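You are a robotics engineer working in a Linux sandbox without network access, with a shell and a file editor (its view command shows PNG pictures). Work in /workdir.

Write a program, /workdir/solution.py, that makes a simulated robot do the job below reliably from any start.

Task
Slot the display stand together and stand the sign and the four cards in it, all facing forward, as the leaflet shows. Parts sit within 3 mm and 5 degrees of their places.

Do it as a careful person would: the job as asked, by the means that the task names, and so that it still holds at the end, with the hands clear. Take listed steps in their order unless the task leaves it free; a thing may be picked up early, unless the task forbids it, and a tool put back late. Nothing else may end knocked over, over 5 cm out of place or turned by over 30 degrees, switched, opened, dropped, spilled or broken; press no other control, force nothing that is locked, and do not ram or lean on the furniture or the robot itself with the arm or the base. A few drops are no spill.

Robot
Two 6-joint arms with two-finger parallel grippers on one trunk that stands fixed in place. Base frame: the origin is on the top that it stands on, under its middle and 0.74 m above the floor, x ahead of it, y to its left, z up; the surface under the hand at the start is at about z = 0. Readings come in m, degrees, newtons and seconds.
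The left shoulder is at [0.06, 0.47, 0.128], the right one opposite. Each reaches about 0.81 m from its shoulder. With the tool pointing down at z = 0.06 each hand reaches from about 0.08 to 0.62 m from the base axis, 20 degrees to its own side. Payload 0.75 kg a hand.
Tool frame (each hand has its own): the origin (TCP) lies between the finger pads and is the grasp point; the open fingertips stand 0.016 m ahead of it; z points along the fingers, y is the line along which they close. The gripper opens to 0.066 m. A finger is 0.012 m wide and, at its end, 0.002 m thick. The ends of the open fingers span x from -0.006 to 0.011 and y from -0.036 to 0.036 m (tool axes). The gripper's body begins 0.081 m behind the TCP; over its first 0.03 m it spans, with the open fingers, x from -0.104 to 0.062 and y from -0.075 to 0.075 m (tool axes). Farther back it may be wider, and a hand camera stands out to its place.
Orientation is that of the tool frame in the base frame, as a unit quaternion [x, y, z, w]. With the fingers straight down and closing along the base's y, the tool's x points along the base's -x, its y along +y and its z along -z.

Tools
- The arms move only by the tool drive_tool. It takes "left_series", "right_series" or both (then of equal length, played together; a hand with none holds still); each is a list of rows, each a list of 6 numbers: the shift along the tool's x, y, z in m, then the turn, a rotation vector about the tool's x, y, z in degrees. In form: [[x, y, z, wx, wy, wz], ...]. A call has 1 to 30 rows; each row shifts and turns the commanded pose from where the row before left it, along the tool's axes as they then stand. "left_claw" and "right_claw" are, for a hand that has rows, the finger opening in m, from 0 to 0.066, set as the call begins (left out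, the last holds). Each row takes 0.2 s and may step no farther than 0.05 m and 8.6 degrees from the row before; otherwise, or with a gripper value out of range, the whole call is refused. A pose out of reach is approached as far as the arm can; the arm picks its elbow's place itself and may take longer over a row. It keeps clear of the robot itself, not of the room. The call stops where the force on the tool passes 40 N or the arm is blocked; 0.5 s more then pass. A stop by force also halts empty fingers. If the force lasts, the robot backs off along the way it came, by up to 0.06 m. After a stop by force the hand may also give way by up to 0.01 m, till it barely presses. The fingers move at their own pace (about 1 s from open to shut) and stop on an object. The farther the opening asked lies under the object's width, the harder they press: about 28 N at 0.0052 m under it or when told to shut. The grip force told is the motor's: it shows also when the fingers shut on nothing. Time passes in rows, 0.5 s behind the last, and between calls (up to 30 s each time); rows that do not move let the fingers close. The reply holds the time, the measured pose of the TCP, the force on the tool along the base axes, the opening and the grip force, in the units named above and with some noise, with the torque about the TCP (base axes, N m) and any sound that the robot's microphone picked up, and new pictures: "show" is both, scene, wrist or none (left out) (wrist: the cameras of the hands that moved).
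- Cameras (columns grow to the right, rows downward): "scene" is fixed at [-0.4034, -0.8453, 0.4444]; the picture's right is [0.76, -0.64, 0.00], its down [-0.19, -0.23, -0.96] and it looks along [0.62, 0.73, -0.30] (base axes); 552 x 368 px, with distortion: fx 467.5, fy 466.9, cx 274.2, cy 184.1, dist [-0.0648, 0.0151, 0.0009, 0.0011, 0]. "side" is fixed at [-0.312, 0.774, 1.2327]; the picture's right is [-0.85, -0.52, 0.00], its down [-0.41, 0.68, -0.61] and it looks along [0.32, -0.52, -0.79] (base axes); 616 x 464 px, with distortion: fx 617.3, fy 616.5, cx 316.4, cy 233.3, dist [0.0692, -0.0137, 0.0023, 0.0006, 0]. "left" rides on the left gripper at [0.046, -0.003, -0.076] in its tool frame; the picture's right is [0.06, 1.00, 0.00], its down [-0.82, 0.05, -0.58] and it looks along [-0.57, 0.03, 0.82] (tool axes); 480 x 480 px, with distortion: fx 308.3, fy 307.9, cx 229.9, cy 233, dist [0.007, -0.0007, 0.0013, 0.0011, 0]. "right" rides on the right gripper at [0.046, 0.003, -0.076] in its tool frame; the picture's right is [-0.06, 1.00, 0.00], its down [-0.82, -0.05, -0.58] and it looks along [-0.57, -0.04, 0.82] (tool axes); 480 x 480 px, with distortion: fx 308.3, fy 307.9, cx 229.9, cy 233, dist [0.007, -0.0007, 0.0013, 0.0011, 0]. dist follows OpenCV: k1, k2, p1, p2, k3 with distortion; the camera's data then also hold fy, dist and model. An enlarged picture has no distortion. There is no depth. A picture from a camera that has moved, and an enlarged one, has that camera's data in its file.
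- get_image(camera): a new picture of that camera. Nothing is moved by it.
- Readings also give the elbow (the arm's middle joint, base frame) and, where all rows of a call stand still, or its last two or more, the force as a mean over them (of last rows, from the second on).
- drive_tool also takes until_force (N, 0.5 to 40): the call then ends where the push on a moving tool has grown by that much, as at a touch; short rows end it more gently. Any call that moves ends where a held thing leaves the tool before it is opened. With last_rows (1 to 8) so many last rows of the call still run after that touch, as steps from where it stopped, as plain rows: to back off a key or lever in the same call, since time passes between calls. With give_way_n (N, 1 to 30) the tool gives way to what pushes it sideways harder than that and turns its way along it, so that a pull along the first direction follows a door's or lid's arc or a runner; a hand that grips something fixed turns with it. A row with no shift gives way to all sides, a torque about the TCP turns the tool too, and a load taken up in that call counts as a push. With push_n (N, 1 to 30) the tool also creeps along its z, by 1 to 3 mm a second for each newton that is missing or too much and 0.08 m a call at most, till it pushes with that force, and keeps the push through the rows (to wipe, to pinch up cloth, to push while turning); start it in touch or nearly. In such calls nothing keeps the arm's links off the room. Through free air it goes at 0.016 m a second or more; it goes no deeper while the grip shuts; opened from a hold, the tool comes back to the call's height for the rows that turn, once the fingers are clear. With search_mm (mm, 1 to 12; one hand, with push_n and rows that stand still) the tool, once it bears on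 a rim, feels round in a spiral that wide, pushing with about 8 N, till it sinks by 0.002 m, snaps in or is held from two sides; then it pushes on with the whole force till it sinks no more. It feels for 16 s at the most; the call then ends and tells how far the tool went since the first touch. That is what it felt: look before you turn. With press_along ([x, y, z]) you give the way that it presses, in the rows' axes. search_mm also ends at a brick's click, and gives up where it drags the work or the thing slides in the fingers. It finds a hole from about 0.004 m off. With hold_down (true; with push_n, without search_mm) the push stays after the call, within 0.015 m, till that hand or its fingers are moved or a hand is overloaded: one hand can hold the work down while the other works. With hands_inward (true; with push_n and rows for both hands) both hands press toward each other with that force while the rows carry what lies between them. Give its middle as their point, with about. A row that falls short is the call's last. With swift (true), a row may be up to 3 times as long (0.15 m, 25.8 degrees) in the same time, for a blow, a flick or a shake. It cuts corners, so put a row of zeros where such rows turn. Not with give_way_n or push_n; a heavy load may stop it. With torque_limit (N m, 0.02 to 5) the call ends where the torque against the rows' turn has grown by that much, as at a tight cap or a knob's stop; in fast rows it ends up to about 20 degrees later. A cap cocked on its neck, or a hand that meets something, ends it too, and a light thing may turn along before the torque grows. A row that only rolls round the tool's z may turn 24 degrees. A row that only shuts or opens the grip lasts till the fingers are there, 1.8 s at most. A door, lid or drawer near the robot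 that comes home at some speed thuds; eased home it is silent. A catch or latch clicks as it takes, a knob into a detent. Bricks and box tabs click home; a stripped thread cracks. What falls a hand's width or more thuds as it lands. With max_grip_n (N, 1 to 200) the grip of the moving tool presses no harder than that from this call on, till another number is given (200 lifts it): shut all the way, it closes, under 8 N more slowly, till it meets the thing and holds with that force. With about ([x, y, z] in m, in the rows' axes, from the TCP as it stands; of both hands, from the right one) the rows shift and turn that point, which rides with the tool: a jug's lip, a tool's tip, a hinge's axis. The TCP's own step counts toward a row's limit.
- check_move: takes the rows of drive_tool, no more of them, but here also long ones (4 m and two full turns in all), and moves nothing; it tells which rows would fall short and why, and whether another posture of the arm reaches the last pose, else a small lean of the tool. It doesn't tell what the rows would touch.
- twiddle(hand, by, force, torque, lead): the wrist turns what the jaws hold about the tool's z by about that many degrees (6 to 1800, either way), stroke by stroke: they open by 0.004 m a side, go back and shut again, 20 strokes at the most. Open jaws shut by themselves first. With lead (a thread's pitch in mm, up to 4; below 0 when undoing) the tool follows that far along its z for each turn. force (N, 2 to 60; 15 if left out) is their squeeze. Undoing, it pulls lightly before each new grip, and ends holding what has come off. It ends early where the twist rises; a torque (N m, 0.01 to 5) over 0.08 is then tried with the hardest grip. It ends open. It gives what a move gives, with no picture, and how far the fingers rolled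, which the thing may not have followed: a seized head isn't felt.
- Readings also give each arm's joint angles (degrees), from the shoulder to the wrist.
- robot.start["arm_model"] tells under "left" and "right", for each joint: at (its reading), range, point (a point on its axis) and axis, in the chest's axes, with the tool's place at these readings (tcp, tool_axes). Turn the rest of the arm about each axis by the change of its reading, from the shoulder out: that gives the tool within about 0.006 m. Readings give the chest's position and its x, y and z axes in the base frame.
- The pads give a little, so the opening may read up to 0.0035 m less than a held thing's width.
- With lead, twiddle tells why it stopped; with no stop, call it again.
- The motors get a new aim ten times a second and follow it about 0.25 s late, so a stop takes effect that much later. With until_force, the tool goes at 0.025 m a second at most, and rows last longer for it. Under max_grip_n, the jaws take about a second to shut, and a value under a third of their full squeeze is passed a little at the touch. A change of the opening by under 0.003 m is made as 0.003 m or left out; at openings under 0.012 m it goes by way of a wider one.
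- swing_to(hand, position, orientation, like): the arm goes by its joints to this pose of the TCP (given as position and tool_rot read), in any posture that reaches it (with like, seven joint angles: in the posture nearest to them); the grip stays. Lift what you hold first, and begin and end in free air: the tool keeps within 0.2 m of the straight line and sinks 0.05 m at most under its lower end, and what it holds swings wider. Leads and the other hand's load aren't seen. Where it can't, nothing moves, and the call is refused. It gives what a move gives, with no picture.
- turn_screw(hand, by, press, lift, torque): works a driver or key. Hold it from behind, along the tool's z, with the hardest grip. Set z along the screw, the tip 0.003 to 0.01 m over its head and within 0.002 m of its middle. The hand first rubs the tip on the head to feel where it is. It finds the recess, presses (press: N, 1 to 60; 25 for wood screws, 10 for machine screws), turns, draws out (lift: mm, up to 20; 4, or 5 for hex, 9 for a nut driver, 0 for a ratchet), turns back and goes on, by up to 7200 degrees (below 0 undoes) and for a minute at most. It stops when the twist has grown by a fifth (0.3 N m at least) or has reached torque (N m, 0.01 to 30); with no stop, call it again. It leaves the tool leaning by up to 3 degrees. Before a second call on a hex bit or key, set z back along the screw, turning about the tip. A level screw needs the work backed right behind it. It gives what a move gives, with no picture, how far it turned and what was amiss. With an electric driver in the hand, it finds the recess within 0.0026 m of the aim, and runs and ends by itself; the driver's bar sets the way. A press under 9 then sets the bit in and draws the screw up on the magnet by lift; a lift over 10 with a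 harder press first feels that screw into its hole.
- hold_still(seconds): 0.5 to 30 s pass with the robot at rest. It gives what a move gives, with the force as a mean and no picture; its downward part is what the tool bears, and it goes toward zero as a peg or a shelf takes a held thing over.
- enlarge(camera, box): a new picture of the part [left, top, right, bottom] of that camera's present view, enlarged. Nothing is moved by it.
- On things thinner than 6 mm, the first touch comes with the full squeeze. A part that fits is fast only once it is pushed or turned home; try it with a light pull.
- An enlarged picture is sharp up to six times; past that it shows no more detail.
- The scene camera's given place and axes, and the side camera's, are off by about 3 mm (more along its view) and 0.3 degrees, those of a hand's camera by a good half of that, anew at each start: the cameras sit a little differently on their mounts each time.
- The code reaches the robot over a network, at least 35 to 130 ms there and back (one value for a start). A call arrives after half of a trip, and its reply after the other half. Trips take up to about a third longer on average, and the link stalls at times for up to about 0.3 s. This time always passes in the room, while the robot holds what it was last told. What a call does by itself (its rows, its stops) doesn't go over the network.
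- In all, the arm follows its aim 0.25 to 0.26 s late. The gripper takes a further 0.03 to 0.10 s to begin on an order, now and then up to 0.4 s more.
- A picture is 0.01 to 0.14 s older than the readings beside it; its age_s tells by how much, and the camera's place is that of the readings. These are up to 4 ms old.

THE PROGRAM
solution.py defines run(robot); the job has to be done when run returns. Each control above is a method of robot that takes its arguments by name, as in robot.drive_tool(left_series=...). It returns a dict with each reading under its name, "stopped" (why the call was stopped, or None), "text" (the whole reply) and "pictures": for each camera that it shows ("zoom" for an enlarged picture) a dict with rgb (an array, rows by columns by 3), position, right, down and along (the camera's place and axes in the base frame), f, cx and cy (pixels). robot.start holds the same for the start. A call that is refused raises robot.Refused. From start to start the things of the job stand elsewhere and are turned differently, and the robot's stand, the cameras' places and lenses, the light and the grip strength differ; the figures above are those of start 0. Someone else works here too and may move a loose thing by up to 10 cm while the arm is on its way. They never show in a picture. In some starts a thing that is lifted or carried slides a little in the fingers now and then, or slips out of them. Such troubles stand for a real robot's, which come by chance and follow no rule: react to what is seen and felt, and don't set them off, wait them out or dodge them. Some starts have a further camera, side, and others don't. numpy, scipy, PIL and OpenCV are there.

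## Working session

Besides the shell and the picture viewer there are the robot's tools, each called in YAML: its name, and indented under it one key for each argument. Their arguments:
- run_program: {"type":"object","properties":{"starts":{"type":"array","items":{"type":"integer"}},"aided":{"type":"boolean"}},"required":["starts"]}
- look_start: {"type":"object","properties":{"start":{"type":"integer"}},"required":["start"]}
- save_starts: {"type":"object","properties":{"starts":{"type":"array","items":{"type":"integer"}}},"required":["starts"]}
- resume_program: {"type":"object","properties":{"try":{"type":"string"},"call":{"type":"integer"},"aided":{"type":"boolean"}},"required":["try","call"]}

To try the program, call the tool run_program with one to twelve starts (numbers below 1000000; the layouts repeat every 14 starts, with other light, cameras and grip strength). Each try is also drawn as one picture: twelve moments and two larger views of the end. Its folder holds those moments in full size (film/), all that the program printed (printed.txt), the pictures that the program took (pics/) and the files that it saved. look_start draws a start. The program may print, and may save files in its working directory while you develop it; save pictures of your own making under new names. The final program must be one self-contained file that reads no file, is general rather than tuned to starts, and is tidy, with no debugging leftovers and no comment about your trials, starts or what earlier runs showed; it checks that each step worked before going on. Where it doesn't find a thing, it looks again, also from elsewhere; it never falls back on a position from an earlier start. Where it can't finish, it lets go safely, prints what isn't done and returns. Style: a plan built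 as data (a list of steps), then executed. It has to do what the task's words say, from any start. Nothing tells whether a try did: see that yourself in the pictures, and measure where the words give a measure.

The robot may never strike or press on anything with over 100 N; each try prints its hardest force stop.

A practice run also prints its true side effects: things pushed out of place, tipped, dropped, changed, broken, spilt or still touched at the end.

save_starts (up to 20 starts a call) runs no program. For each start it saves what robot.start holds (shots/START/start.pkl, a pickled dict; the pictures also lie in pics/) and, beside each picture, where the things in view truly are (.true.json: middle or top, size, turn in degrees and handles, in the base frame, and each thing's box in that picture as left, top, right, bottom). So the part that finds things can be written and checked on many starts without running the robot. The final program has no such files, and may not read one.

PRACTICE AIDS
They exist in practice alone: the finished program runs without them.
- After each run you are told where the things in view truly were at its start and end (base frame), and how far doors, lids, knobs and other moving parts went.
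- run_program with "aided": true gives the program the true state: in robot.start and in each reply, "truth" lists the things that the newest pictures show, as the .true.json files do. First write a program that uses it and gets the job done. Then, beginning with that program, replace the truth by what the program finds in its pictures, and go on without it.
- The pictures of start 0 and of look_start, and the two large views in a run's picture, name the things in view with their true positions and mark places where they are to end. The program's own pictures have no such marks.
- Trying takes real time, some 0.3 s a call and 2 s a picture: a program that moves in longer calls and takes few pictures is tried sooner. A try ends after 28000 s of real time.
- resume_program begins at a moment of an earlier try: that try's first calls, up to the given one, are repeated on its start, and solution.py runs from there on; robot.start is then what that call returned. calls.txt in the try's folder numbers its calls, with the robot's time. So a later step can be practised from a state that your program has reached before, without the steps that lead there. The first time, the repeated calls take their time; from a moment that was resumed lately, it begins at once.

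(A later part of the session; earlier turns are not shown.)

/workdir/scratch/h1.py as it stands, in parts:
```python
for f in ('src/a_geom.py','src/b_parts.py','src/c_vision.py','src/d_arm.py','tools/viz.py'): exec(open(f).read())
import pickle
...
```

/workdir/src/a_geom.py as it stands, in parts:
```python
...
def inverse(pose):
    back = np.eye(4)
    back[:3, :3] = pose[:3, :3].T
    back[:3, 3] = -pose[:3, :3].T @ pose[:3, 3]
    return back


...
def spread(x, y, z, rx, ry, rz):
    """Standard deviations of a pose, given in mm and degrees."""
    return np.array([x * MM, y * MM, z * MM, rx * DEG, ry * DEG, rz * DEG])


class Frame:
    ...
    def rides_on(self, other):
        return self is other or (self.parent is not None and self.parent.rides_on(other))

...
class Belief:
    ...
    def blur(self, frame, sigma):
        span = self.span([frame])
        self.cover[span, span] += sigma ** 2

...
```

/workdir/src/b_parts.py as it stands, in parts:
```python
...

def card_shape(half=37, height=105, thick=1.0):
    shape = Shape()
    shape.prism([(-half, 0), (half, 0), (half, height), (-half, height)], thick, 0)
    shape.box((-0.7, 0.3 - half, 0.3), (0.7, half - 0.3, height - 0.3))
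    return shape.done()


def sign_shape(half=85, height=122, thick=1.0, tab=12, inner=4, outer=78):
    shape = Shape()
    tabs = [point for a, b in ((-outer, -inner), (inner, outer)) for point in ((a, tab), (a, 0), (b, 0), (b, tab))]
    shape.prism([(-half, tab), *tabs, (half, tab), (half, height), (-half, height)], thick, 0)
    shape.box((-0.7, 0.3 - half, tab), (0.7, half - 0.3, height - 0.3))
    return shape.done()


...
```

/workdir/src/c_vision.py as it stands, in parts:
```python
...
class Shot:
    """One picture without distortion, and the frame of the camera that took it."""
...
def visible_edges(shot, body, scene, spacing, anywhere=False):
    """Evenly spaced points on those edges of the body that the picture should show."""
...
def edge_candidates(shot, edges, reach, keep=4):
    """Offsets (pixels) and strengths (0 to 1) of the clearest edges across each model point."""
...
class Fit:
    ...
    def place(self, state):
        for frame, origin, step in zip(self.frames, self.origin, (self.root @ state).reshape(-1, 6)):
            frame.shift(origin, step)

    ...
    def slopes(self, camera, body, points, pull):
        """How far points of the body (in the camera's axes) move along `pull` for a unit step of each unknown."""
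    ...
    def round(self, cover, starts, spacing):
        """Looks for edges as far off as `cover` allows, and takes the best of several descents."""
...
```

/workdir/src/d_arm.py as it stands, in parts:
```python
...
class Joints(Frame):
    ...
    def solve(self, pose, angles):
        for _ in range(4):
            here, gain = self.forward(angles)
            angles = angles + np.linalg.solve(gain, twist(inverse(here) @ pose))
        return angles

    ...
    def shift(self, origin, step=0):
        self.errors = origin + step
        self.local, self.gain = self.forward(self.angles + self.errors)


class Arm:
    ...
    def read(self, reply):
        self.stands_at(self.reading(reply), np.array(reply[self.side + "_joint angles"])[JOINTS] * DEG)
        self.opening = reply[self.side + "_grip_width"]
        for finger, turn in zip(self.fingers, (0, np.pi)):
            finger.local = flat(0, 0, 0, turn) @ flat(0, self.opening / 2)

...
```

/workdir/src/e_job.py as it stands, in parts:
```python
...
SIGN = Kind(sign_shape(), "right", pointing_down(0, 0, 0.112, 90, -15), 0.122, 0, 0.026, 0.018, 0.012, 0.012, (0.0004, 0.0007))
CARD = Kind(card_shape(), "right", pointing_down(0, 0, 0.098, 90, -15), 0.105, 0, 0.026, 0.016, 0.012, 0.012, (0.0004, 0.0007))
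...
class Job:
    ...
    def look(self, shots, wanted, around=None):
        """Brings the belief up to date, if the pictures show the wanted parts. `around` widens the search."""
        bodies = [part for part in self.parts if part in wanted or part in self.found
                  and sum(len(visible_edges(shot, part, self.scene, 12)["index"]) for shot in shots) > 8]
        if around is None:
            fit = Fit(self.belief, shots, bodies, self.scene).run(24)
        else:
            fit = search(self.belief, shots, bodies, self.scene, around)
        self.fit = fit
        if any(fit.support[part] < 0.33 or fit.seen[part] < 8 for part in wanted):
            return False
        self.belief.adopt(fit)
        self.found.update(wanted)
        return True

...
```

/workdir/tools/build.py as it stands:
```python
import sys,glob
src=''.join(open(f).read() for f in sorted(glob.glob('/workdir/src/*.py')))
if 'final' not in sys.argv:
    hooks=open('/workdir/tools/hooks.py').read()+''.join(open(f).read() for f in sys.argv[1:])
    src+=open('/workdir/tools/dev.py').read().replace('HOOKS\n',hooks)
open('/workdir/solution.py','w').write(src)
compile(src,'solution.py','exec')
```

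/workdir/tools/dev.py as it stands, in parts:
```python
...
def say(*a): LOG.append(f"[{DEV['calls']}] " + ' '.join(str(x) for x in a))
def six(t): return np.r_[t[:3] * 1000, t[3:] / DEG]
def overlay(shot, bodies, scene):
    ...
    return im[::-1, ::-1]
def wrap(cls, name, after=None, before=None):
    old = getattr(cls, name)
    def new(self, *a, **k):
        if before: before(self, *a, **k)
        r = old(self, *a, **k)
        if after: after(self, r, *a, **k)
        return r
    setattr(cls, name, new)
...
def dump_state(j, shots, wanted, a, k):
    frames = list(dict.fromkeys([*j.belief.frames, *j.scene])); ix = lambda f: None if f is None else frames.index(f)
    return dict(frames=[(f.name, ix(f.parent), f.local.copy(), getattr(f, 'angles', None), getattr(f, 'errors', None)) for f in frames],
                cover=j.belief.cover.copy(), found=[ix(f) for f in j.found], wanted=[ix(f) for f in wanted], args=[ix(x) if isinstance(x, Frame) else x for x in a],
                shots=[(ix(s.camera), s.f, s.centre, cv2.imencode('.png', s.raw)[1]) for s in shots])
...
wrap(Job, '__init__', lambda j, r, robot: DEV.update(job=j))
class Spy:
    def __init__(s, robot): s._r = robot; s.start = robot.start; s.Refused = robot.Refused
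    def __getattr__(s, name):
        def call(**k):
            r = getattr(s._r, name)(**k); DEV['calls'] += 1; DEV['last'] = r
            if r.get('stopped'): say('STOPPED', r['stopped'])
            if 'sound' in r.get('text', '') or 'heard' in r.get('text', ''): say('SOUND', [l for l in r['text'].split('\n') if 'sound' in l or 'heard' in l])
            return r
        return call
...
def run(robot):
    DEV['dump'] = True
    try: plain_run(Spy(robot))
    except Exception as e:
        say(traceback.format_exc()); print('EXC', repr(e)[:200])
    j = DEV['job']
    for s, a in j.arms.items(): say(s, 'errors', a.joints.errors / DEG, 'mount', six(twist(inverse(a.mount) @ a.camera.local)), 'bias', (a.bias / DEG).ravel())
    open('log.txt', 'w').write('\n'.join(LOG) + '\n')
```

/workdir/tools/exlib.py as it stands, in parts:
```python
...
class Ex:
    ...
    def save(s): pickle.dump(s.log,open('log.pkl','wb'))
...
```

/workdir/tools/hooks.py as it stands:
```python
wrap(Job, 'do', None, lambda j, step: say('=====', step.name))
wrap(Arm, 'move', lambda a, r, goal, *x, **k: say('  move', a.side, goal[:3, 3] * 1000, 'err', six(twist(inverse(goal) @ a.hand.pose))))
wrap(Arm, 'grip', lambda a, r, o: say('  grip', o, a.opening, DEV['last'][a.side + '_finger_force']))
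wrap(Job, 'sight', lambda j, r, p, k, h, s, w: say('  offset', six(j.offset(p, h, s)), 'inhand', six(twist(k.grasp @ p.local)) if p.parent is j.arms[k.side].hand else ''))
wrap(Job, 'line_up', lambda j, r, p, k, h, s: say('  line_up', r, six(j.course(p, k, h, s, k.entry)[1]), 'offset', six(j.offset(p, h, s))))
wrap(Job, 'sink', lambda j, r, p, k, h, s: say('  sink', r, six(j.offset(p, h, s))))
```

```bash
cd /workdir && cat > tools/replay.py <<'EOF'
import glob,pickle,sys,json,time,re
for _f in sorted(glob.glob('/workdir/src/*.py')): exec(open(_f).read())
from PIL import Image
np.set_printoptions(precision=2, suppress=True, linewidth=220, floatmode='fixed', sign=' ')
_d=open('/workdir/tools/dev.py').read(); exec(_d[_d.index('def six('):_d.index('def wrap(')])
def sheet(ims,cols,out,sc=1):
    h=max(i.shape[0] for i in ims); w=max(i.shape[1] for i in ims); rows=(len(ims)+cols-1)//cols
    W=np.zeros((h*rows,w*cols,3),np.uint8)
    for k,i in enumerate(ims): W[(k//cols)*h:(k//cols)*h+i.shape[0],(k%cols)*w:(k%cols)*w+i.shape[1]]=i
    if sc!=1: W=cv2.resize(W,None,fx=sc,fy=sc,interpolation=cv2.INTER_AREA if sc<1 else cv2.INTER_CUBIC)
    Image.fromarray(W).save(out)
def load(run,n):
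    b=pickle.load(open(f'{run}/look{n:03d}.pkl','rb'))
    class R: start=b.get('start') or pickle.load(open(f'/workdir/shots/{int(run.split("start")[1])%14}/start.pkl','rb'))
    j=Job(R); fr=list(dict.fromkeys([*j.belief.frames,*j.scene]))
    for f,(name,p,local,ang,err) in zip(fr,b['frames']):
        f.name=name; f.parent=None if p is None else fr[p]; f.local=local
        if ang is not None: f.angles=ang; f.shift(err)
    j.belief.cover=b['cover']; j.found={fr[i] for i in b['found']}
    shots=[]
    for c,f,ce,png in b['shots']:
        rgb=cv2.imdecode(png,1); s=Shot(dict(f=f,cx=ce[0],cy=ce[1],rgb=rgb),fr[c]); s.raw=rgb; shots.append(s)
    return j,shots,[fr[i] for i in b['wanted']],[fr[a] if type(a) is int else a for a in b['args']]
EOF
cat > scratch/c2.py <<'EOF'
exec(open('tools/replay.py').read())
import inspect
def calib(maker,names,params,looks,its=3):
    val={k:inspect.signature(maker).parameters[k].default for k in params}
    for it in range(its):
        H=np.eye(len(params))*1e-2; g=np.zeros(len(params))
        for run,n in looks:
            j,shots,wanted,_=load(run,n)
            mine=[p for p in j.parts if any(x in p.name for x in names)]
            base=maker(**val)
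            for p in mine: p.shape=base
            bodies=[p for p in j.parts if p in wanted or p in j.found and 'card' not in p.name and 'sign' not in p.name and sum(len(visible_edges(s,p,j.scene,12)['index']) for s in shots)>8]
            for p in wanted: j.belief.blur(p,spread(1,1,1,.5,.5,.5))
            fit=Fit(j.belief,shots,bodies,j.scene).run(12); fit.place(fit.state)
            rows=[]
            for s in shots:
                for b in bodies:
                    e=visible_edges(s,b,j.scene,10)
                    if not len(e['index']): continue
                    pts,nm=e['points'],e['normal']; pull=np.c_[nm,-np.sum(nm*pts[:,:2],1)/pts[:,2]]*s.f/pts[:,2:]
                    A=fit.slopes(s.camera,b,pts,pull); o,st=edge_candidates(s,e,np.full(len(pts),6.))
                    noise=np.hypot(0.6,0.2e-3*s.f/pts[:,2]); lk=st*np.exp(-0.25*(o/noise[:,None])**2); tot=lk.sum(1)+1e-12; miss=(lk*o).sum(1)/tot
                    line=b.shape.number[e['index']]; w=tot/(tot+.3)*np.bincount(line)[line]**-.4/noise**2
                    B=np.zeros((len(pts),len(params)))
                    if b in mine:
                        Rm=(inverse(s.camera.pose)@b.pose)[:3,:3]
                        for i,k in enumerate(params):
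                            sh=maker(**{**val,k:val[k]+.05})
                            d=np.array([sh.points[sh.number==l].mean(0)-base.points[base.number==l].mean(0) for l in range(base.number.max()+1)])/.05
                            B[:,i]=np.sum((d[line]@Rm.T)*pull,1)
                    rows.append((np.c_[A,B],miss,w))
            A,m,w=[np.concatenate(c) for c in zip(*rows)]; k=len(fit.state)
            N=(A.T*w)@A; N[:k,:k]+=np.eye(k); G=(A.T*w)@m; G[:k]-=fit.state
            X=np.linalg.solve(N[:k,:k],np.c_[N[:k,k:],G[:k]]); H+=N[k:,k:]-N[k:,:k]@X[:,:-1]; g+=G[k:]-N[k:,:k]@X[:,-1]
        d=np.linalg.solve(H,g); val={k:round(float(val[k]+x),3) for k,x in zip(params,d)}
        print(val,np.sqrt(np.diag(np.linalg.inv(H))))
if __name__=='__main__':
    r='runs/010_start3'
    calib(sign_shape,['sign'],['half','height','thick','tab','inner','outer'],[(r,n) for n in (33,34,35,37,39,40)],4)
    calib(card_shape,['card'],['half','height','thick'],[(r,n) for n in (42,43,44,47,48,49,52,53,54,57,58,59)],4)
    calib(ledge_shape,['ledge'],['w','h','slot_y','slot_l','slot_w','bevel','depth','notch_y','notch_w','notch_h'],[(r,n) for n in (18,19,20,22,23,24,27,28,29,32,34,43)])
    calib(cheek_shape,['cheek'],['pitch','seat','z1','rise','top','c','half','tab','tabd','end'],[(r,n) for n in (8,9,10,12,13,14,15,17,19,24)])
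    calib(plinth_shape,['plinth'],['slot_y','slot_l','slot_w','bevel','depth'],[(r,n) for n in (1,2,5,6,9,14)])
EOF
time python3 scratch/c2.py
```

```text
{'half': 84.941, 'height': 121.621, 'thick': 0.895, 'tab': 12.312, 'inner': 4.009, 'outer': 78.14} [ 0.23  0.21  0.03  0.18  0.16  0.21]
{'half': 84.902, 'height': 121.464, 'thick': 0.84, 'tab': 12.863, 'inner': 3.945, 'outer': 78.125} [ 0.24  0.22  0.03  0.17  0.16  0.23]
{'half': 84.747, 'height': 121.084, 'thick': 0.824, 'tab': 13.016, 'inner': 3.896, 'outer': 78.033} [ 0.23  0.23  0.03  0.15  0.17  0.22]
{'half': 84.728, 'height': 121.02, 'thick': 0.814, 'tab': 13.044, 'inner': 3.914, 'outer': 78.03} [ 0.23  0.23  0.03  0.15  0.16  0.22]
{'half': 36.832, 'height': 104.864, 'thick': 0.989} [ 0.13  0.17  0.02]
{'half': 36.748, 'height': 104.797, 'thick': 0.988} [ 0.13  0.17  0.02]
{'half': 36.722, 'height': 104.723, 'thick': 0.985} [ 0.13  0.18  0.02]
{'half': 36.698, 'height': 104.689, 'thick': 0.984} [ 0.13  0.18  0.02]
{'w': 12.697, 'h': 21.991, 'slot_y': 40.855, 'slot_l': 38.49, 'slot_w': 2.216, 'bevel': 1.149, 'depth': 1.854, 'notch_y': 60.026, 'notch_w': 3.892, 'notch_h': 5.538} [ 0.02  0.07  0.06  0.06  0.02  0.03  0.07  0.28  0.28  0.74]
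{'w': 12.715, 'h': 22.012, 'slot_y': 40.835, 'slot_l': 38.446, 'slot_w': 2.142, 'bevel': 1.12, 'depth': 1.902, 'notch_y': 60.159, 'notch_w': 4.09, 'notch_h': 5.668} [ 0.02  0.07  0.07  0.07  0.02  0.03  0.07  0.24  0.24  0.44]
{'w': 12.724, 'h': 22.009, 'slot_y': 40.837, 'slot_l': 38.437, 'slot_w': 2.114, 'bevel': 1.105, 'depth': 1.963, 'notch_y': 60.185, 'notch_w': 4.136, 'notch_h': 5.792} [ 0.02  0.07  0.07  0.07  0.02  0.03  0.07  0.23  0.24  0.55]
{'pitch': 43.98, 'seat': 12.834, 'z1': 11.972, 'rise': 29.968, 'top': 79.753, 'c': 1.573, 'half': 3.219, 'tab': 45.0, 'tabd': 11.5, 'end': 66.193} [  0.14   0.06   0.44   0.21   0.27   0.06   0.02  10.00  10.00   0.20]
{'pitch': 43.866, 'seat': 12.741, 'z1': 12.395, 'rise': 29.745, 'top': 79.681, 'c': 1.57, 'half': 3.251, 'tab': 41.24, 'tabd': 11.083, 'end': 65.999} [ 0.14  0.06  0.45  0.21  0.29  0.06  0.02  9.60  9.36  0.20]
{'pitch': 43.87, 'seat': 12.718, 'z1': 12.369, 'rise': 29.716, 'top': 79.629, 'c': 1.58, 'half': 3.257, 'tab': 40.749, 'tabd': 11.123, 'end': 65.961} [ 0.14  0.06  0.44  0.20  0.29  0.06  0.02  0.64  9.09  0.20]
{'slot_y': 60.001, 'slot_l': 45.695, 'slot_w': 3.776, 'bevel': 0.418, 'depth': 1.576} [ 0.09  0.18  0.09  0.11  0.25]
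{'slot_y': 60.138, 'slot_l': 45.397, 'slot_w': 3.555, 'bevel': 0.093, 'depth': 1.705} [ 0.09  0.19  0.09  0.13  0.37]
{'slot_y': 60.127, 'slot_l': 45.407, 'slot_w': 3.516, 'bevel': 0.048, 'depth': 1.718} [ 0.09  0.18  0.09  0.14  0.39]
real	0m58.421s
user	1m21.245s
sys	0m0.364s
```

```bash
cd /workdir && python3 - <<'EOF'
s=open('src/b_parts.py').read()
s=s.replace("def card_shape(half=37, height=105, thick=1.0):","def card_shape(half=36.85, height=104.8, thick=0.95):")
s=s.replace("def sign_shape(half=85, height=122, thick=1.0, tab=12, inner=4, outer=78):","def sign_shape(half=84.85, height=121.5, thick=0.85, tab=12.5, inner=4, outer=78):")
s=s.replace("    shape.box((-0.7, 0.3 - half, tab), (0.7, half - 0.3, height - 0.3))\n","    shape.box((-0.7, 0.3 - half, tab), (0.7, half - 0.3, height - 0.3))\n    shape.box((-0.7, 0.3 - outer, 0.3), (0.7, outer - 0.3, tab))\n")
open('src/b_parts.py','w').write(s)
s=open('src/e_job.py').read()
s=s.replace("bodies = [part for part in self.parts if part in wanted or part in self.found\n","bodies = [part for part in self.parts if part in wanted or part in self.found\n                  and not (part.shape in (SIGN.shape, CARD.shape) and part.rides_on(self.plinth))\n")
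open('src/e_job.py','w').write(s)
s=open('tools/dev.py').read()
s=s.replace('''    return dict(frames=[''','''    return dict(start=DEV['start'], placed={k: ix(f) for k, f in j.placed.items()}, calls=DEV['calls'], looks=DEV['looks'],
                arms={s: {k: copy.deepcopy(v) for k, v in a.__dict__.items() if isinstance(v, (np.ndarray, float, int, type(None))) and k != 'robot'} for s, a in j.arms.items()}, frames=[''')
s=s.replace('''class Spy:''','''def snap(j, *a):
    pickle.dump(dump_state(j, [], [], [], {}), open(f"snap{DEV['calls']:04d}.pkl", 'wb'))
def restore(robot, path):
    b = pickle.load(open(path, 'rb')); robot.start = DEV['start'] = b['start']; DEV.update(calls=b['calls'], looks=b['looks'])
    j = Job(robot); fr = list(dict.fromkeys([*j.belief.frames, *j.scene]))
    for f, (name, p, local, ang, err) in zip(fr, b['frames']):
        f.name = name; f.parent = None if p is None else fr[p]; f.local = local
        if ang is not None: f.angles = ang; f.shift(err)
    j.belief.cover = b['cover']; j.found = {fr[i] for i in b['found']}; j.placed = {k: fr[i] for k, i in b['placed'].items()}
    for s, d in b['arms'].items(): j.arms[s].__dict__.update(d)
    return j
MOVES = []
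def before_follow(a, path, *x, **k): DEV['f'] = (a.joints.angles.copy(), a.aim.copy(), a.bias.copy())
def after_follow(a, r, path, *x, **k): MOVES.append((DEV['calls'], a.side, *DEV['f'], np.array(path), a.aim.copy(), a.joints.angles.copy(), k.get('learn', True), DEV['last'][a.side + '_ft_force']))
wrap(Arm, 'follow', after_follow, before_follow)
class Spy:''')
s=s.replace('''    DEV['dump'] = True
''','''    DEV['dump'] = True
    if 'arm_model' in robot.start: DEV['start'] = {k: v if k != 'pictures' else {c: {a: b for a, b in p.items() if a != 'rgb'} for c, p in v.items()} for k, v in robot.start.items()}
''')
s=s.replace('''    j = DEV['job']
''','''    j = DEV['job']; snap(j); pickle.dump(MOVES, open('moves.pkl', 'wb'))
''')
open('tools/dev.py','w').write(s)
s=open('tools/hooks.py').read()
s=s.replace("lambda j, step: say('=====', step.name))","lambda j, step: (say('=====', step.name), snap(j)))")
open('tools/hooks.py','w').write(s)
EOF
python3 tools/build.py
```

```text
(no output)
```

run_program:
  starts: [0,1,2,4,5,6]

```text
start 0: the program ran to its end; ended at 244 s after 183 calls; force stops 0; side effects: stand ledge1 is still touched; picture: runs/012_start0/film.png
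truly, at the start (base frame, m): oak plinth middle [0.183, -0.013, 0.01], turned -104.0 degrees; stepped cheek middle [0.191, 0.271, 0.054], turned -87.0 degrees; stepped cheek middle [0.195, 0.201, 0.054], turned -87.0 degrees; slotted ledge middle [-0.019, 0.23, 0.019], turned -86.0 degrees; slotted ledge middle [0.037, 0.228, 0.019], turned -89.0 degrees; slotted ledge middle [0.093, 0.227, 0.019], turned -86.0 degrees; green stall card middle [0.077, -0.311, 0.061], turned -96.0 degrees; pink stall card middle [0.019, -0.198, 0.061], turned -96.0 degrees; purple stall card middle [0.008, -0.304, 0.061], turned -96.0 degrees; yellow stall card middle [0.089, -0.206, 0.061], turned -96.0 degrees; stall sign middle [0.156, -0.267, 0.069], turned -96.0 degrees; letter i type block middle [0.377, 0.495, 0.02], turned -98.0 degrees; letter b type block middle [0.377, 0.429, 0.02], turned -96.0 degrees; brass wedge middle [0.441, 0.495, 0.018], turned -95.0 degrees; letter m type block middle [0.313, 0.495, 0.02], turned -87.0 degrees; letter a type block middle [0.313, 0.429, 0.02], turned -93.0 degrees
truly, at the end (base frame, m): oak plinth middle [0.182, -0.013, 0.01], turned -104.0 degrees; stepped cheek middle [0.197, 0.045, 0.054], turned -104.0 degrees; stepped cheek middle [0.167, -0.071, 0.054], turned -104.0 degrees; slotted ledge middle [0.224, -0.024, 0.104], turned -105.0 degrees; slotted ledge middle [0.182, -0.013, 0.068], turned -105.0 degrees; slotted ledge middle [0.139, -0.002, 0.038], turned -104.0 degrees; green stall card middle [0.077, -0.311, 0.061], turned -96.0 degrees; pink stall card middle [0.019, -0.198, 0.061], turned -96.0 degrees; purple stall card middle [0.008, -0.304, 0.061], turned -96.0 degrees; yellow stall card middle [0.089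, -0.206, 0.061], turned -96.0 degrees; stall sign middle [0.156, -0.267, 0.069], turned -96.0 degrees; stall card rack middle [0.085, -0.259, 0.01], turned -96.0 degrees; display stand leaflet middle [0.51, -0.065, 0.133], turned -93.0 degrees; stand parts board middle [0.113, 0.232, 0.01], turned -87.0 degrees; green t-shirt middle [0.304, -0.292, 0.023], its own corners (two of the hem, then the upper outer ends) [[0.215, -0.312, 0.002], [0.285, -0.371, 0.015], [0.359, -0.38, 0.011], [0.269, -0.191, 0.001]], the middle of its top edge [0.411, -0.325, 0.014], 24% lying open; lantern post middle [0.25, -0.517, 0.065], turned -90.0 degrees
EXC Trouble('the ledge or the plinth is not where it should be')

start 1: the program ran to its end; ended at 474 s after 416 calls; force stops 0; side effects: none; picture: runs/012_start1/film.png
truly, at the start (base frame, m): oak plinth middle [0.156, -0.006, 0.01], turned -93.0 degrees; stepped cheek middle [0.212, 0.275, 0.054], turned -88.0 degrees; stepped cheek middle [0.214, 0.205, 0.054], turned -88.0 degrees; slotted ledge middle [0.001, 0.236, 0.019], turned -87.0 degrees; slotted ledge middle [0.057, 0.234, 0.019], turned -90.0 degrees; slotted ledge middle [0.113, 0.232, 0.019], turned -86.0 degrees; green stall card middle [0.072, -0.296, 0.061], turned -97.0 degrees; pink stall card middle [0.015, -0.183, 0.061], turned -97.0 degrees; purple stall card middle [0.002, -0.288, 0.061], turned -97.0 degrees; yellow stall card middle [0.084, -0.191, 0.061], turned -97.0 degrees; stall sign middle [0.151, -0.252, 0.069], turned -97.0 degrees; lantern post middle [0.305, -0.517, 0.065], turned -90.0 degrees; purple lantern panel middle [0.356, -0.545, 0.057], turned -90.0 degrees; lantern post middle [0.305, -0.573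, 0.065], turned -90.0 degrees; green lantern panel middle [0.39, -0.545, 0.057], turned -90.0 degrees; lantern post middle [0.25, -0.517, 0.065], turned -90.0 degrees
truly, at the end (base frame, m): oak plinth middle [0.156, -0.002, 0.01], turned -93.0 degrees; stepped cheek middle [0.16, 0.058, 0.054], turned -93.0 degrees; stepped cheek middle [0.154, -0.062, 0.054], turned -93.0 degrees; slotted ledge middle [0.201, -0.004, 0.098], turned -93.0 degrees; slotted ledge middle [0.157, -0.002, 0.068], turned -93.0 degrees; slotted ledge middle [0.113, 0.0, 0.038], turned -93.0 degrees; green stall card middle [0.115, 0.042, 0.09], turned -92.0 degrees; pink stall card middle [0.112, -0.04, 0.09], turned -93.0 degrees; purple stall card middle [0.159, 0.038, 0.12], turned -92.0 degrees; yellow stall card middle [0.152, -0.043, 0.119], turned -93.0 degrees; stall sign middle [0.202, -0.005, 0.158], turned -93.0 degrees; stand parts board middle [0.133, 0.237, 0.01], turned -88.0 degrees; stall card rack middle [0.08, -0.245, 0.01], turned -97.0 degrees; crescent type block middle [0.249, 0.429, 0.02], turned -86.0 degrees; green t-shirt middle [0.304, -0.292, 0.023], its own corners (two of the hem, then the upper outer ends) [[0.215, -0.312, 0.002], [0.285, -0.371, 0.015], [0.359, -0.38, 0.011], [0.269, -0.191, 0.001]], the middle of its top edge [0.411, -0.325, 0.014], 24% lying open; letter a type block middle [0.313, 0.429, 0.02], turned -93.0 degrees

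start 2: the program ran to its end; ended at 216 s after 166 calls; force stops 0; side effects: stand ledge1 is still touched; picture: runs/012_start2/film.png
truly, at the start (base frame, m): oak plinth middle [0.14, 0.015, 0.01], turned -96.0 degrees; stepped cheek middle [0.211, 0.293, 0.054], turned -86.0 degrees; stepped cheek middle [0.216, 0.223, 0.054], turned -86.0 degrees; slotted ledge middle [0.002, 0.248, 0.019], turned -85.0 degrees; slotted ledge middle [0.058, 0.247, 0.019], turned -88.0 degrees; slotted ledge middle [0.114, 0.247, 0.019], turned -85.0 degrees; green stall card middle [0.07, -0.305, 0.061], turned -92.0 degrees; pink stall card middle [0.004, -0.197, 0.061], turned -92.0 degrees; purple stall card middle [0.0, -0.303, 0.061], turned -92.0 degrees; yellow stall card middle [0.074, -0.199, 0.061], turned -92.0 degrees; stall sign middle [0.146, -0.255, 0.069], turned -92.0 degrees; lantern post middle [0.305, -0.517, 0.065], turned -90.0 degrees; green lantern panel middle [0.39, -0.545, 0.057], turned -90.0 degrees; purple lantern panel middle [0.424, -0.545, 0.057], turned -90.0 degrees; purple lantern panel middle [0.356, -0.545, 0.057], turned -90.0 degrees; green lantern panel middle [0.458, -0.545, 0.057], turned -90.0 degrees
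truly, at the end (base frame, m): oak plinth middle [0.14, 0.015, 0.01], turned -96.0 degrees; stepped cheek middle [0.146, 0.074, 0.054], turned -96.0 degrees; stepped cheek middle [0.134, -0.045, 0.054], turned -96.0 degrees; slotted ledge middle [0.184, 0.011, 0.103], turned -96.0 degrees; slotted ledge middle [0.141, 0.015, 0.068], turned -96.0 degrees; slotted ledge middle [0.097, 0.019, 0.038], turned -96.0 degrees; green stall card middle [0.07, -0.305, 0.061], turned -92.0 degrees; pink stall card middle [0.004, -0.197, 0.061], turned -92.0 degrees; purple stall card middle [0.0, -0.303, 0.061], turned -92.0 degrees; yellow stall card middle [0.074, -0.199, 0.061], turned -92.0 degrees; stall sign middle [0.146, -0.255, 0.069], turned -92.0 degrees; stall card rack middle [0.074, -0.252, 0.01], turned -92.0 degrees; stand parts board middle [0.134, 0.253, 0.01], turned -86.0 degrees; green t-shirt middle [0.304, -0.292, 0.023], its own corners (two of the hem, then the upper outer ends) [[0.215, -0.312, 0.002], [0.285, -0.371, 0.015], [0.359, -0.38, 0.011], [0.269, -0.191, 0.001]], the middle of its top edge [0.411, -0.325, 0.014], 24% lying open; display stand leaflet middle [0.56, -0.094, 0.133], turned -91.0 degrees; lantern post middle [0.25, -0.517, 0.065], turned -90.0 degrees
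EXC Trouble('the ledge or the plinth is not where it should be')

start 4: the program ran to its end; ended at 229 s after 172 calls; force stops 0; side effects: stand ledge1 is still touched; picture: runs/012_start4/film.png
truly, at the start (base frame, m): oak plinth middle [0.164, -0.014, 0.01], turned -82.0 degrees; stepped cheek middle [0.191, 0.269, 0.054], turned -89.0 degrees; stepped cheek middle [0.192, 0.199, 0.054], turned -89.0 degrees; slotted ledge middle [-0.021, 0.235, 0.019], turned -88.0 degrees; slotted ledge middle [0.035, 0.232, 0.019], turned -91.0 degrees; slotted ledge middle [0.091, 0.229, 0.019], turned -88.0 degrees; green stall card middle [0.061, -0.304, 0.061], turned -94.0 degrees; pink stall card middle [-0.001, -0.193, 0.061], turned -94.0 degrees; purple stall card middle [-0.009, -0.299, 0.061], turned -94.0 degrees; yellow stall card middle [0.069, -0.198, 0.061], turned -94.0 degrees; stall sign middle [0.138, -0.257, 0.069], turned -94.0 degrees; lantern post middle [0.305, -0.517, 0.065], turned -90.0 degrees; letter i type block middle [0.377, 0.495, 0.02], turned -98.0 degrees; letter b type block middle [0.377, 0.429, 0.02], turned -96.0 degrees; brass wedge middle [0.441, 0.495, 0.018], turned -95.0 degrees; lantern post middle [0.25, -0.517, 0.065], turned -90.0 degrees
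truly, at the end (base frame, m): oak plinth middle [0.164, -0.014, 0.01], turned -82.0 degrees; stepped cheek middle [0.156, 0.046, 0.054], turned -82.0 degrees; stepped cheek middle [0.172, -0.073, 0.054], turned -82.0 degrees; slotted ledge middle [0.208, -0.009, 0.137], turned -82.0 degrees; slotted ledge middle [0.164, -0.014, 0.068], turned -82.0 degrees; slotted ledge middle [0.121, -0.02, 0.038], turned -82.0 degrees; green stall card middle [0.061, -0.304, 0.061], turned -94.0 degrees; pink stall card middle [-0.001, -0.193, 0.061], turned -94.0 degrees; purple stall card middle [-0.009, -0.299, 0.061], turned -94.0 degrees; yellow stall card middle [0.069, -0.198, 0.061], turned -94.0 degrees; stall sign middle [0.138, -0.257, 0.069], turned -94.0 degrees; stall card rack middle [0.067, -0.251, 0.01], turned -94.0 degrees; stand parts board middle [0.111, 0.233, 0.01], turned -89.0 degrees; display stand leaflet middle [0.508, 0.079, 0.133], turned -84.0 degrees; green t-shirt middle [0.304, -0.292, 0.023], its own corners (two of the hem, then the upper outer ends) [[0.215, -0.312, 0.002], [0.285, -0.371, 0.015], [0.359, -0.38, 0.011], [0.269, -0.191, 0.001]], the middle of its top edge [0.411, -0.325, 0.014], 24% lying open; lantern post middle [0.25, -0.517, 0.065], turned -90.0 degrees
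EXC Trouble('the ledge or the plinth is not where it should be')

start 5: the program ran to its end; ended at 123 s after 85 calls; force stops 0; side effects: none; picture: runs/012_start5/film.png
truly, at the start (base frame, m): oak plinth middle [0.174, -0.01, 0.01], turned -87.0 degrees; stepped cheek middle [0.212, 0.268, 0.054], turned -97.0 degrees; stepped cheek middle [0.204, 0.198, 0.054], turned -97.0 degrees; slotted ledge middle [-0.002, 0.262, 0.019], turned -96.0 degrees; slotted ledge middle [0.053, 0.251, 0.019], turned -99.0 degrees; slotted ledge middle [0.108, 0.241, 0.019], turned -95.0 degrees; green stall card middle [0.061, -0.31, 0.061], turned -93.0 degrees; pink stall card middle [-0.003, -0.2, 0.061], turned -93.0 degrees; purple stall card middle [-0.009, -0.306, 0.061], turned -93.0 degrees; yellow stall card middle [0.067, -0.204, 0.061], turned -93.0 degrees; stall sign middle [0.138, -0.261, 0.069], turned -93.0 degrees; lantern post middle [0.305, -0.517, 0.065], turned -90.0 degrees; letter i type block middle [0.377, 0.495, 0.02], turned -98.0 degrees; letter b type block middle [0.377, 0.429, 0.02], turned -96.0 degrees; brass wedge middle [0.441, 0.495, 0.018], turned -95.0 degrees; purple lantern panel middle [0.356, -0.545, 0.057], turned -90.0 degrees
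truly, at the end (base frame, m): oak plinth middle [0.174, -0.01, 0.01], turned -87.0 degrees; stepped cheek middle [0.171, 0.049, 0.054], turned -87.0 degrees; stepped cheek middle [0.177, -0.07, 0.054], turned -87.0 degrees; slotted ledge middle [-0.002, 0.262, 0.019], turned -96.0 degrees; slotted ledge middle [0.053, 0.251, 0.019], turned -99.0 degrees; slotted ledge middle [0.105, 0.243, 0.019], turned -94.0 degrees; green stall card middle [0.061, -0.31, 0.061], turned -93.0 degrees; pink stall card middle [-0.003, -0.2, 0.061], turned -93.0 degrees; purple stall card middle [-0.009, -0.306, 0.061], turned -93.0 degrees; yellow stall card middle [0.067, -0.204, 0.061], turned -93.0 degrees; stall sign middle [0.138, -0.261, 0.069], turned -93.0 degrees; stand parts board middle [0.129, 0.242, 0.01], turned -97.0 degrees; stall card rack middle [0.066, -0.257, 0.01], turned -93.0 degrees; crescent type block middle [0.249, 0.429, 0.02], turned -86.0 degrees; letter a type block middle [0.313, 0.429, 0.02], turned -93.0 degrees; green t-shirt middle [0.304, -0.292, 0.023], its own corners (two of the hem, then the upper outer ends) [[0.215, -0.312, 0.002], [0.285, -0.371, 0.015], [0.359, -0.38, 0.011], [0.269, -0.191, 0.001]], the middle of its top edge [0.411, -0.325, 0.014], 24% lying open
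EXC Trouble('the left arm was stopped: stopped in row 4 (left hand): the held thing left the tool; the commanded pose is now the measured one')

start 6: the program ran to its end; ended at 110 s after 74 calls; force stops 0; side effects: stand cheek1 is still touched; picture: runs/012_start6/film.png
truly, at the start (base frame, m): oak plinth middle [0.181, -0.008, 0.01], turned -95.0 degrees; stepped cheek middle [0.202, 0.289, 0.054], turned -83.0 degrees; stepped cheek middle [0.21, 0.219, 0.054], turned -83.0 degrees; slotted ledge middle [-0.005, 0.231, 0.019], turned -82.0 degrees; slotted ledge middle [0.051, 0.234, 0.019], turned -85.0 degrees; slotted ledge middle [0.107, 0.237, 0.019], turned -81.0 degrees; green stall card middle [0.08, -0.312, 0.061], turned -88.0 degrees; pink stall card middle [0.007, -0.208, 0.061], turned -88.0 degrees; purple stall card middle [0.011, -0.314, 0.061], turned -88.0 degrees; yellow stall card middle [0.077, -0.206, 0.061], turned -88.0 degrees; stall sign middle [0.152, -0.256, 0.069], turned -88.0 degrees; letter i type block middle [0.377, 0.495, 0.02], turned -98.0 degrees; letter b type block middle [0.377, 0.429, 0.02], turned -96.0 degrees; brass wedge middle [0.441, 0.495, 0.018], turned -95.0 degrees; letter m type block middle [0.313, 0.495, 0.02], turned -87.0 degrees; letter a type block middle [0.313, 0.429, 0.02], turned -93.0 degrees
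truly, at the end (base frame, m): oak plinth middle [0.181, -0.008, 0.01], turned -96.0 degrees; stepped cheek middle [0.188, 0.051, 0.062], turned -95.0 degrees; stepped cheek middle [0.176, -0.068, 0.054], turned -96.0 degrees; slotted ledge middle [-0.005, 0.231, 0.019], turned -82.0 degrees; slotted ledge middle [0.051, 0.234, 0.019], turned -85.0 degrees; slotted ledge middle [0.107, 0.237, 0.019], turned -81.0 degrees; green stall card middle [0.08, -0.312, 0.061], turned -88.0 degrees; pink stall card middle [0.007, -0.208, 0.061], turned -88.0 degrees; purple stall card middle [0.011, -0.314, 0.061], turned -88.0 degrees; yellow stall card middle [0.077, -0.206, 0.061], turned -88.0 degrees; stall sign middle [0.152, -0.256, 0.069], turned -88.0 degrees; stall card rack middle [0.081, -0.258, 0.01], turned -88.0 degrees; stand parts board middle [0.126, 0.244, 0.01], turned -83.0 degrees; green t-shirt middle [0.304, -0.292, 0.023], its own corners (two of the hem, then the upper outer ends) [[0.215, -0.312, 0.002], [0.285, -0.371, 0.015], [0.359, -0.38, 0.011], [0.269, -0.191, 0.001]], the middle of its top edge [0.411, -0.325, 0.014], 24% lying open; lantern post middle [0.25, -0.517, 0.065], turned -90.0 degrees; crescent type block middle [0.249, 0.429, 0.02], turned -86.0 degrees
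EXC Trouble('the cheek or the plinth is not where it should be')
```

```bash
cd /workdir && wc -l src/*.py tools/*.py && cat src/a_geom.py src/b_parts.py
```

```text
  170 src/a_geom.py
   66 src/b_parts.py
  288 src/c_vision.py
  194 src/d_arm.py
  253 src/e_job.py
    7 tools/build.py
   41 tools/calib.py
   90 tools/dev.py
   10 tools/dump.py
   43 tools/exlib.py
    6 tools/hooks.py
   15 tools/mont.py
   14 tools/plot.py
   23 tools/replay.py
   27 tools/viz.py
 1247 total
from dataclasses import dataclass
from itertools import permutations, product

import cv2
import numpy as np
from scipy.spatial.transform import Rotation

MM = 0.001
DEG = np.pi / 180


# ---------------------------------------------------------------- poses

def rigid(shift=(0, 0, 0), turn=(0, 0, 0)):
    """Pose from a shift (m) and a rotation vector (rad)."""
    pose = np.eye(4)
    pose[:3, :3] = cv2.Rodrigues(np.array(turn, float))[0]
    pose[:3, 3] = shift
    return pose


def inverse(pose):
    back = np.eye(4)
    back[:3, :3] = pose[:3, :3].T
    back[:3, 3] = -pose[:3, :3].T @ pose[:3, 3]
    return back


def twist(pose):
    """Shift and rotation vector of a pose, as six numbers."""
    return np.r_[pose[:3, 3], Rotation.from_matrix(pose[:3, :3]).as_rotvec()]


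def moved(pose, step):
    """The pose after a step (shift and turn) along its own axes."""
    return pose @ rigid(step[:3], step[3:])


def apply(pose, points):
    return np.asarray(points, float) @ pose[:3, :3].T + pose[:3, 3]


def heading(pose):
    return np.arctan2(pose[1, 0], pose[0, 0])


def flat(x, y, z=0.0, yaw=0.0):
    return rigid((x, y, z), (0, 0, yaw))


def spread(x, y, z, rx, ry, rz):
    """Standard deviations of a pose, given in mm and degrees."""
    return np.array([x * MM, y * MM, z * MM, rx * DEG, ry * DEG, rz * DEG])


class Frame:
    """A pose that rides on another one, and perhaps has a shape."""

    gain = np.eye(6)

    def __init__(self, parent, local, shape=None, name=""):
        self.parent, self.local, self.shape, self.name = parent, local, shape, name

    @property
    def pose(self):
        return self.local if self.parent is None else self.parent.pose @ self.local

    def rides_on(self, other):
        return self is other or (self.parent is not None and self.parent.rides_on(other))

    def attach(self, parent):
        pose = self.pose
        self.parent = parent
        self.local = pose if parent is None else inverse(parent.pose) @ pose

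    def state(self):
        return self.local

    def shift(self, origin, step):
        """Takes the state that lies a step (six numbers) from an earlier one."""
        self.local = moved(origin, step)


class Belief:
    """How well the frames are known: one covariance over the steps of all of them."""

    def __init__(self):
        self.frames, self.cover = [], np.zeros((0, 0))

    def span(self, frames):
        return np.concatenate([6 * self.frames.index(frame) + np.arange(6) for frame in frames])

    def reset(self, frame, sigma):
        """Forgets what was known of the frame; it now has this spread along its own axes."""
        if frame not in self.frames:
            self.frames.append(frame)
            self.cover = np.pad(self.cover, (0, 6))
        span = self.span([frame])
        self.cover[span] = self.cover[:, span] = 0
        self.blur(frame, sigma)
        return frame

    def blur(self, frame, sigma):
        span = self.span([frame])
        self.cover[span, span] += sigma ** 2

    def root(self, frames):
        span = self.span(frames)
        return np.linalg.cholesky(self.cover[np.ix_(span, span)])

    def adopt(self, fit):
        """Takes over what a fit found, for its own frames and for those linked with them."""
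        gain = np.linalg.solve(fit.root, self.cover[self.span(fit.frames)]).T
        fit.undo()
        for frame, step in zip(self.frames, (gain @ fit.state).reshape(-1, 6)):
            frame.shift(frame.state(), step)
        self.cover -= gain @ (np.eye(len(fit.state)) - fit.cover) @ gain.T
        self.cover = (self.cover + self.cover.T) / 2


# ---------------------------------------------------------------- shapes

class Shape:
    """Points along a body's edges, and boxes inside it that hide what lies behind. Built in mm."""

    def __init__(self):
        self.rows, self.boxes = [], []

    def edge(self, a, b, face, other, hollow=False):
        a, b = np.array(a, float), np.array(b, float)
        length = np.linalg.norm(b - a)
        count = int(np.ceil(length / 1.0)) | 1
        number = self.rows[-1][-1] + 1 if self.rows else 0
        for t in (np.arange(count) + 0.5) / count:
            self.rows.append([*(a + t * (b - a)) * MM, *(b - a) / length, *face, *other,
                              min(t, 1 - t) * length * MM, length / count * MM, hollow, number])

    def prism(self, outline, half, axis):
        """An anticlockwise outline (across, up), drawn out along the x (0) or y (1) axis."""
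        def lift(point, depth):
            return (depth, point[0], point[1]) if axis == 0 else (point[0], depth, point[1])
        outline = np.array(outline, float)
        runs = np.roll(outline, -1, axis=0) - outline
        normals = runs[:, ::-1] * [1, -1] / np.linalg.norm(runs, axis=1)[:, None]
        for i, corner in enumerate(outline):
            for side in (-1, 1):
                self.edge(lift(corner, side * half), lift(corner + runs[i], side * half),
                          lift(normals[i], 0), lift((0, 0), side))
            self.edge(lift(corner, -half), lift(corner, half), lift(normals[i], 0),
                      lift(normals[i - 1], 0), normals[i - 1] @ runs[i] > 0)

    def slot(self, x, y, half_x, half_y, top, bevel, depth):
        """A bevelled slot in a top face; the half sizes are those of its mouth."""
        corners = np.array([(-1, -1), (1, -1), (1, 1), (-1, 1), (-1, -1)], float)
        for a, b in zip(corners, corners[1:]):
            inward = -(a + b) / 2
            slope = np.r_[inward * depth, bevel] / np.hypot(depth, bevel)
            for inset, z, other in ((0, top, (0, 0, 1)), (bevel, top - depth, slope)):
                size = np.array([half_x, half_y]) - inset
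                self.edge((*(a * size + (x, y)), z), (*(b * size + (x, y)), z), slope, other)

    def box(self, low, high):
        self.boxes.append((np.array(low) * MM, np.array(high) * MM))

    def done(self):
        rows = np.array(self.rows, float).reshape(-1, 16)
        self.points, self.runs, self.face, self.other = (rows[:, i:i + 3] for i in (0, 3, 6, 9))
        self.room, self.pitch, self.hollow, self.number = rows[:, 12], rows[:, 13], rows[:, 14] > 0, rows[:, 15].astype(int)
        self.boxes = np.array(self.boxes, float).reshape(-1, 2, 3)
        return self


def plinth_shape(slot_y=60, slot_l=46.65, slot_w=4.45, bevel=1.2, depth=1.8, slot_x=0):
    shape = Shape()
    shape.prism([(-100, 0), (100, 0), (100, 20), (-100, 20)], 70, 0)
    for y in (-slot_y, slot_y):
        shape.slot(slot_x, y, slot_l, slot_w, 20, bevel, depth)
    shape.box((-69.5, -99.5, 0), (69.5, 99.5, 17.5))
    return shape.done()


def ledge_shape(w=12.55, h=21.9, slot_y=41, slot_l=38.85, slot_w=2.45, bevel=1.2, depth=1.8, notch_y=60, notch_w=3.4, notch_h=4.8):
    shape = Shape()
    notches = [(y + dy, z) for y in (-notch_y, notch_y) for dy, z in ((-notch_w, 0), (-notch_w, notch_h), (notch_w, notch_h), (notch_w, 0))]
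    shape.prism([(-90, 0), *notches, (90, 0), (90, h), (-90, h)], w, 0)
    for y in (-slot_y, slot_y):
        shape.slot(0, y, slot_w, slot_l, h, bevel, depth)
    shape.box((-12, -89.5, 4.5), (12, 89.5, 19.5))
    return shape.done()


def cheek_shape(pitch=44, seat=13, z1=12, rise=30, top=80, c=1.5, half=3, tab=45, tabd=11.5, tabc=1.5, end=66):
    shape = Shape()
    horn = top - z1 - 2 * rise
    def cap(a, b, z):
        return [(a, z - c), (a - c, z), (b + c, z), (b, z - c)]
    outline = [(-end, 0), (-tab, 0), (-tab, tabc - tabd), (tabc - tab, -tabd), (tab - tabc, -tabd), (tab, tabc - tabd), (tab, 0), (end, 0)]
    outline += cap(end, pitch + seat, top)
    for k in (2, 1, 0):
        x, z = (k - 1) * pitch, z1 + k * rise
        outline += [(x + seat, z), (x - seat, z)] + cap(x - seat, max(x - pitch + seat, -end), z + horn)
        shape.box((x - seat, -2.8, 0.2), (end - 0.3, 2.8, z - 0.3))
        shape.box((max(x - pitch + seat, -end) + 0.3, -2.8, 0.2), (x - seat - 0.3, 2.8, z + horn - c))
    shape.prism(outline, half, 1)
    shape.box((0.3 - tab, -2.8, tabc - tabd), (tab - 0.3, 2.8, 1))
    return shape.done()


def card_shape(half=36.85, height=104.8, thick=0.95):
    shape = Shape()
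    shape.prism([(-half, 0), (half, 0), (half, height), (-half, height)], thick, 0)
    shape.box((-0.7, 0.3 - half, 0.3), (0.7, half - 0.3, height - 0.3))
    return shape.done()


def sign_shape(half=84.85, height=121.5, thick=0.85, tab=12.5, inner=4, outer=78):
    shape = Shape()
    tabs = [point for a, b in ((-outer, -inner), (inner, outer)) for point in ((a, tab), (a, 0), (b, 0), (b, tab))]
    shape.prism([(-half, tab), *tabs, (half, tab), (half, height), (-half, height)], thick, 0)
    shape.box((-0.7, 0.3 - half, tab), (0.7, half - 0.3, height - 0.3))
    shape.box((-0.7, 0.3 - outer, 0.3), (0.7, outer - 0.3, tab))
    return shape.done()


def block_shape(*boxes):
    """A thing that only hides others."""
    shape = Shape()
    for low, high in boxes:
        shape.box(low, high)
    return shape.done()


def finger_shape():
    """A tapering finger, with a margin; its pad lies in the plane y = 0."""
    return block_shape(*(((-7 - 0.28 * back, -1, 18 - back), (8 + 0.28 * back, 4 + 0.33 * back, 28 - back))
                         for back in range(10, 101, 10)))
```

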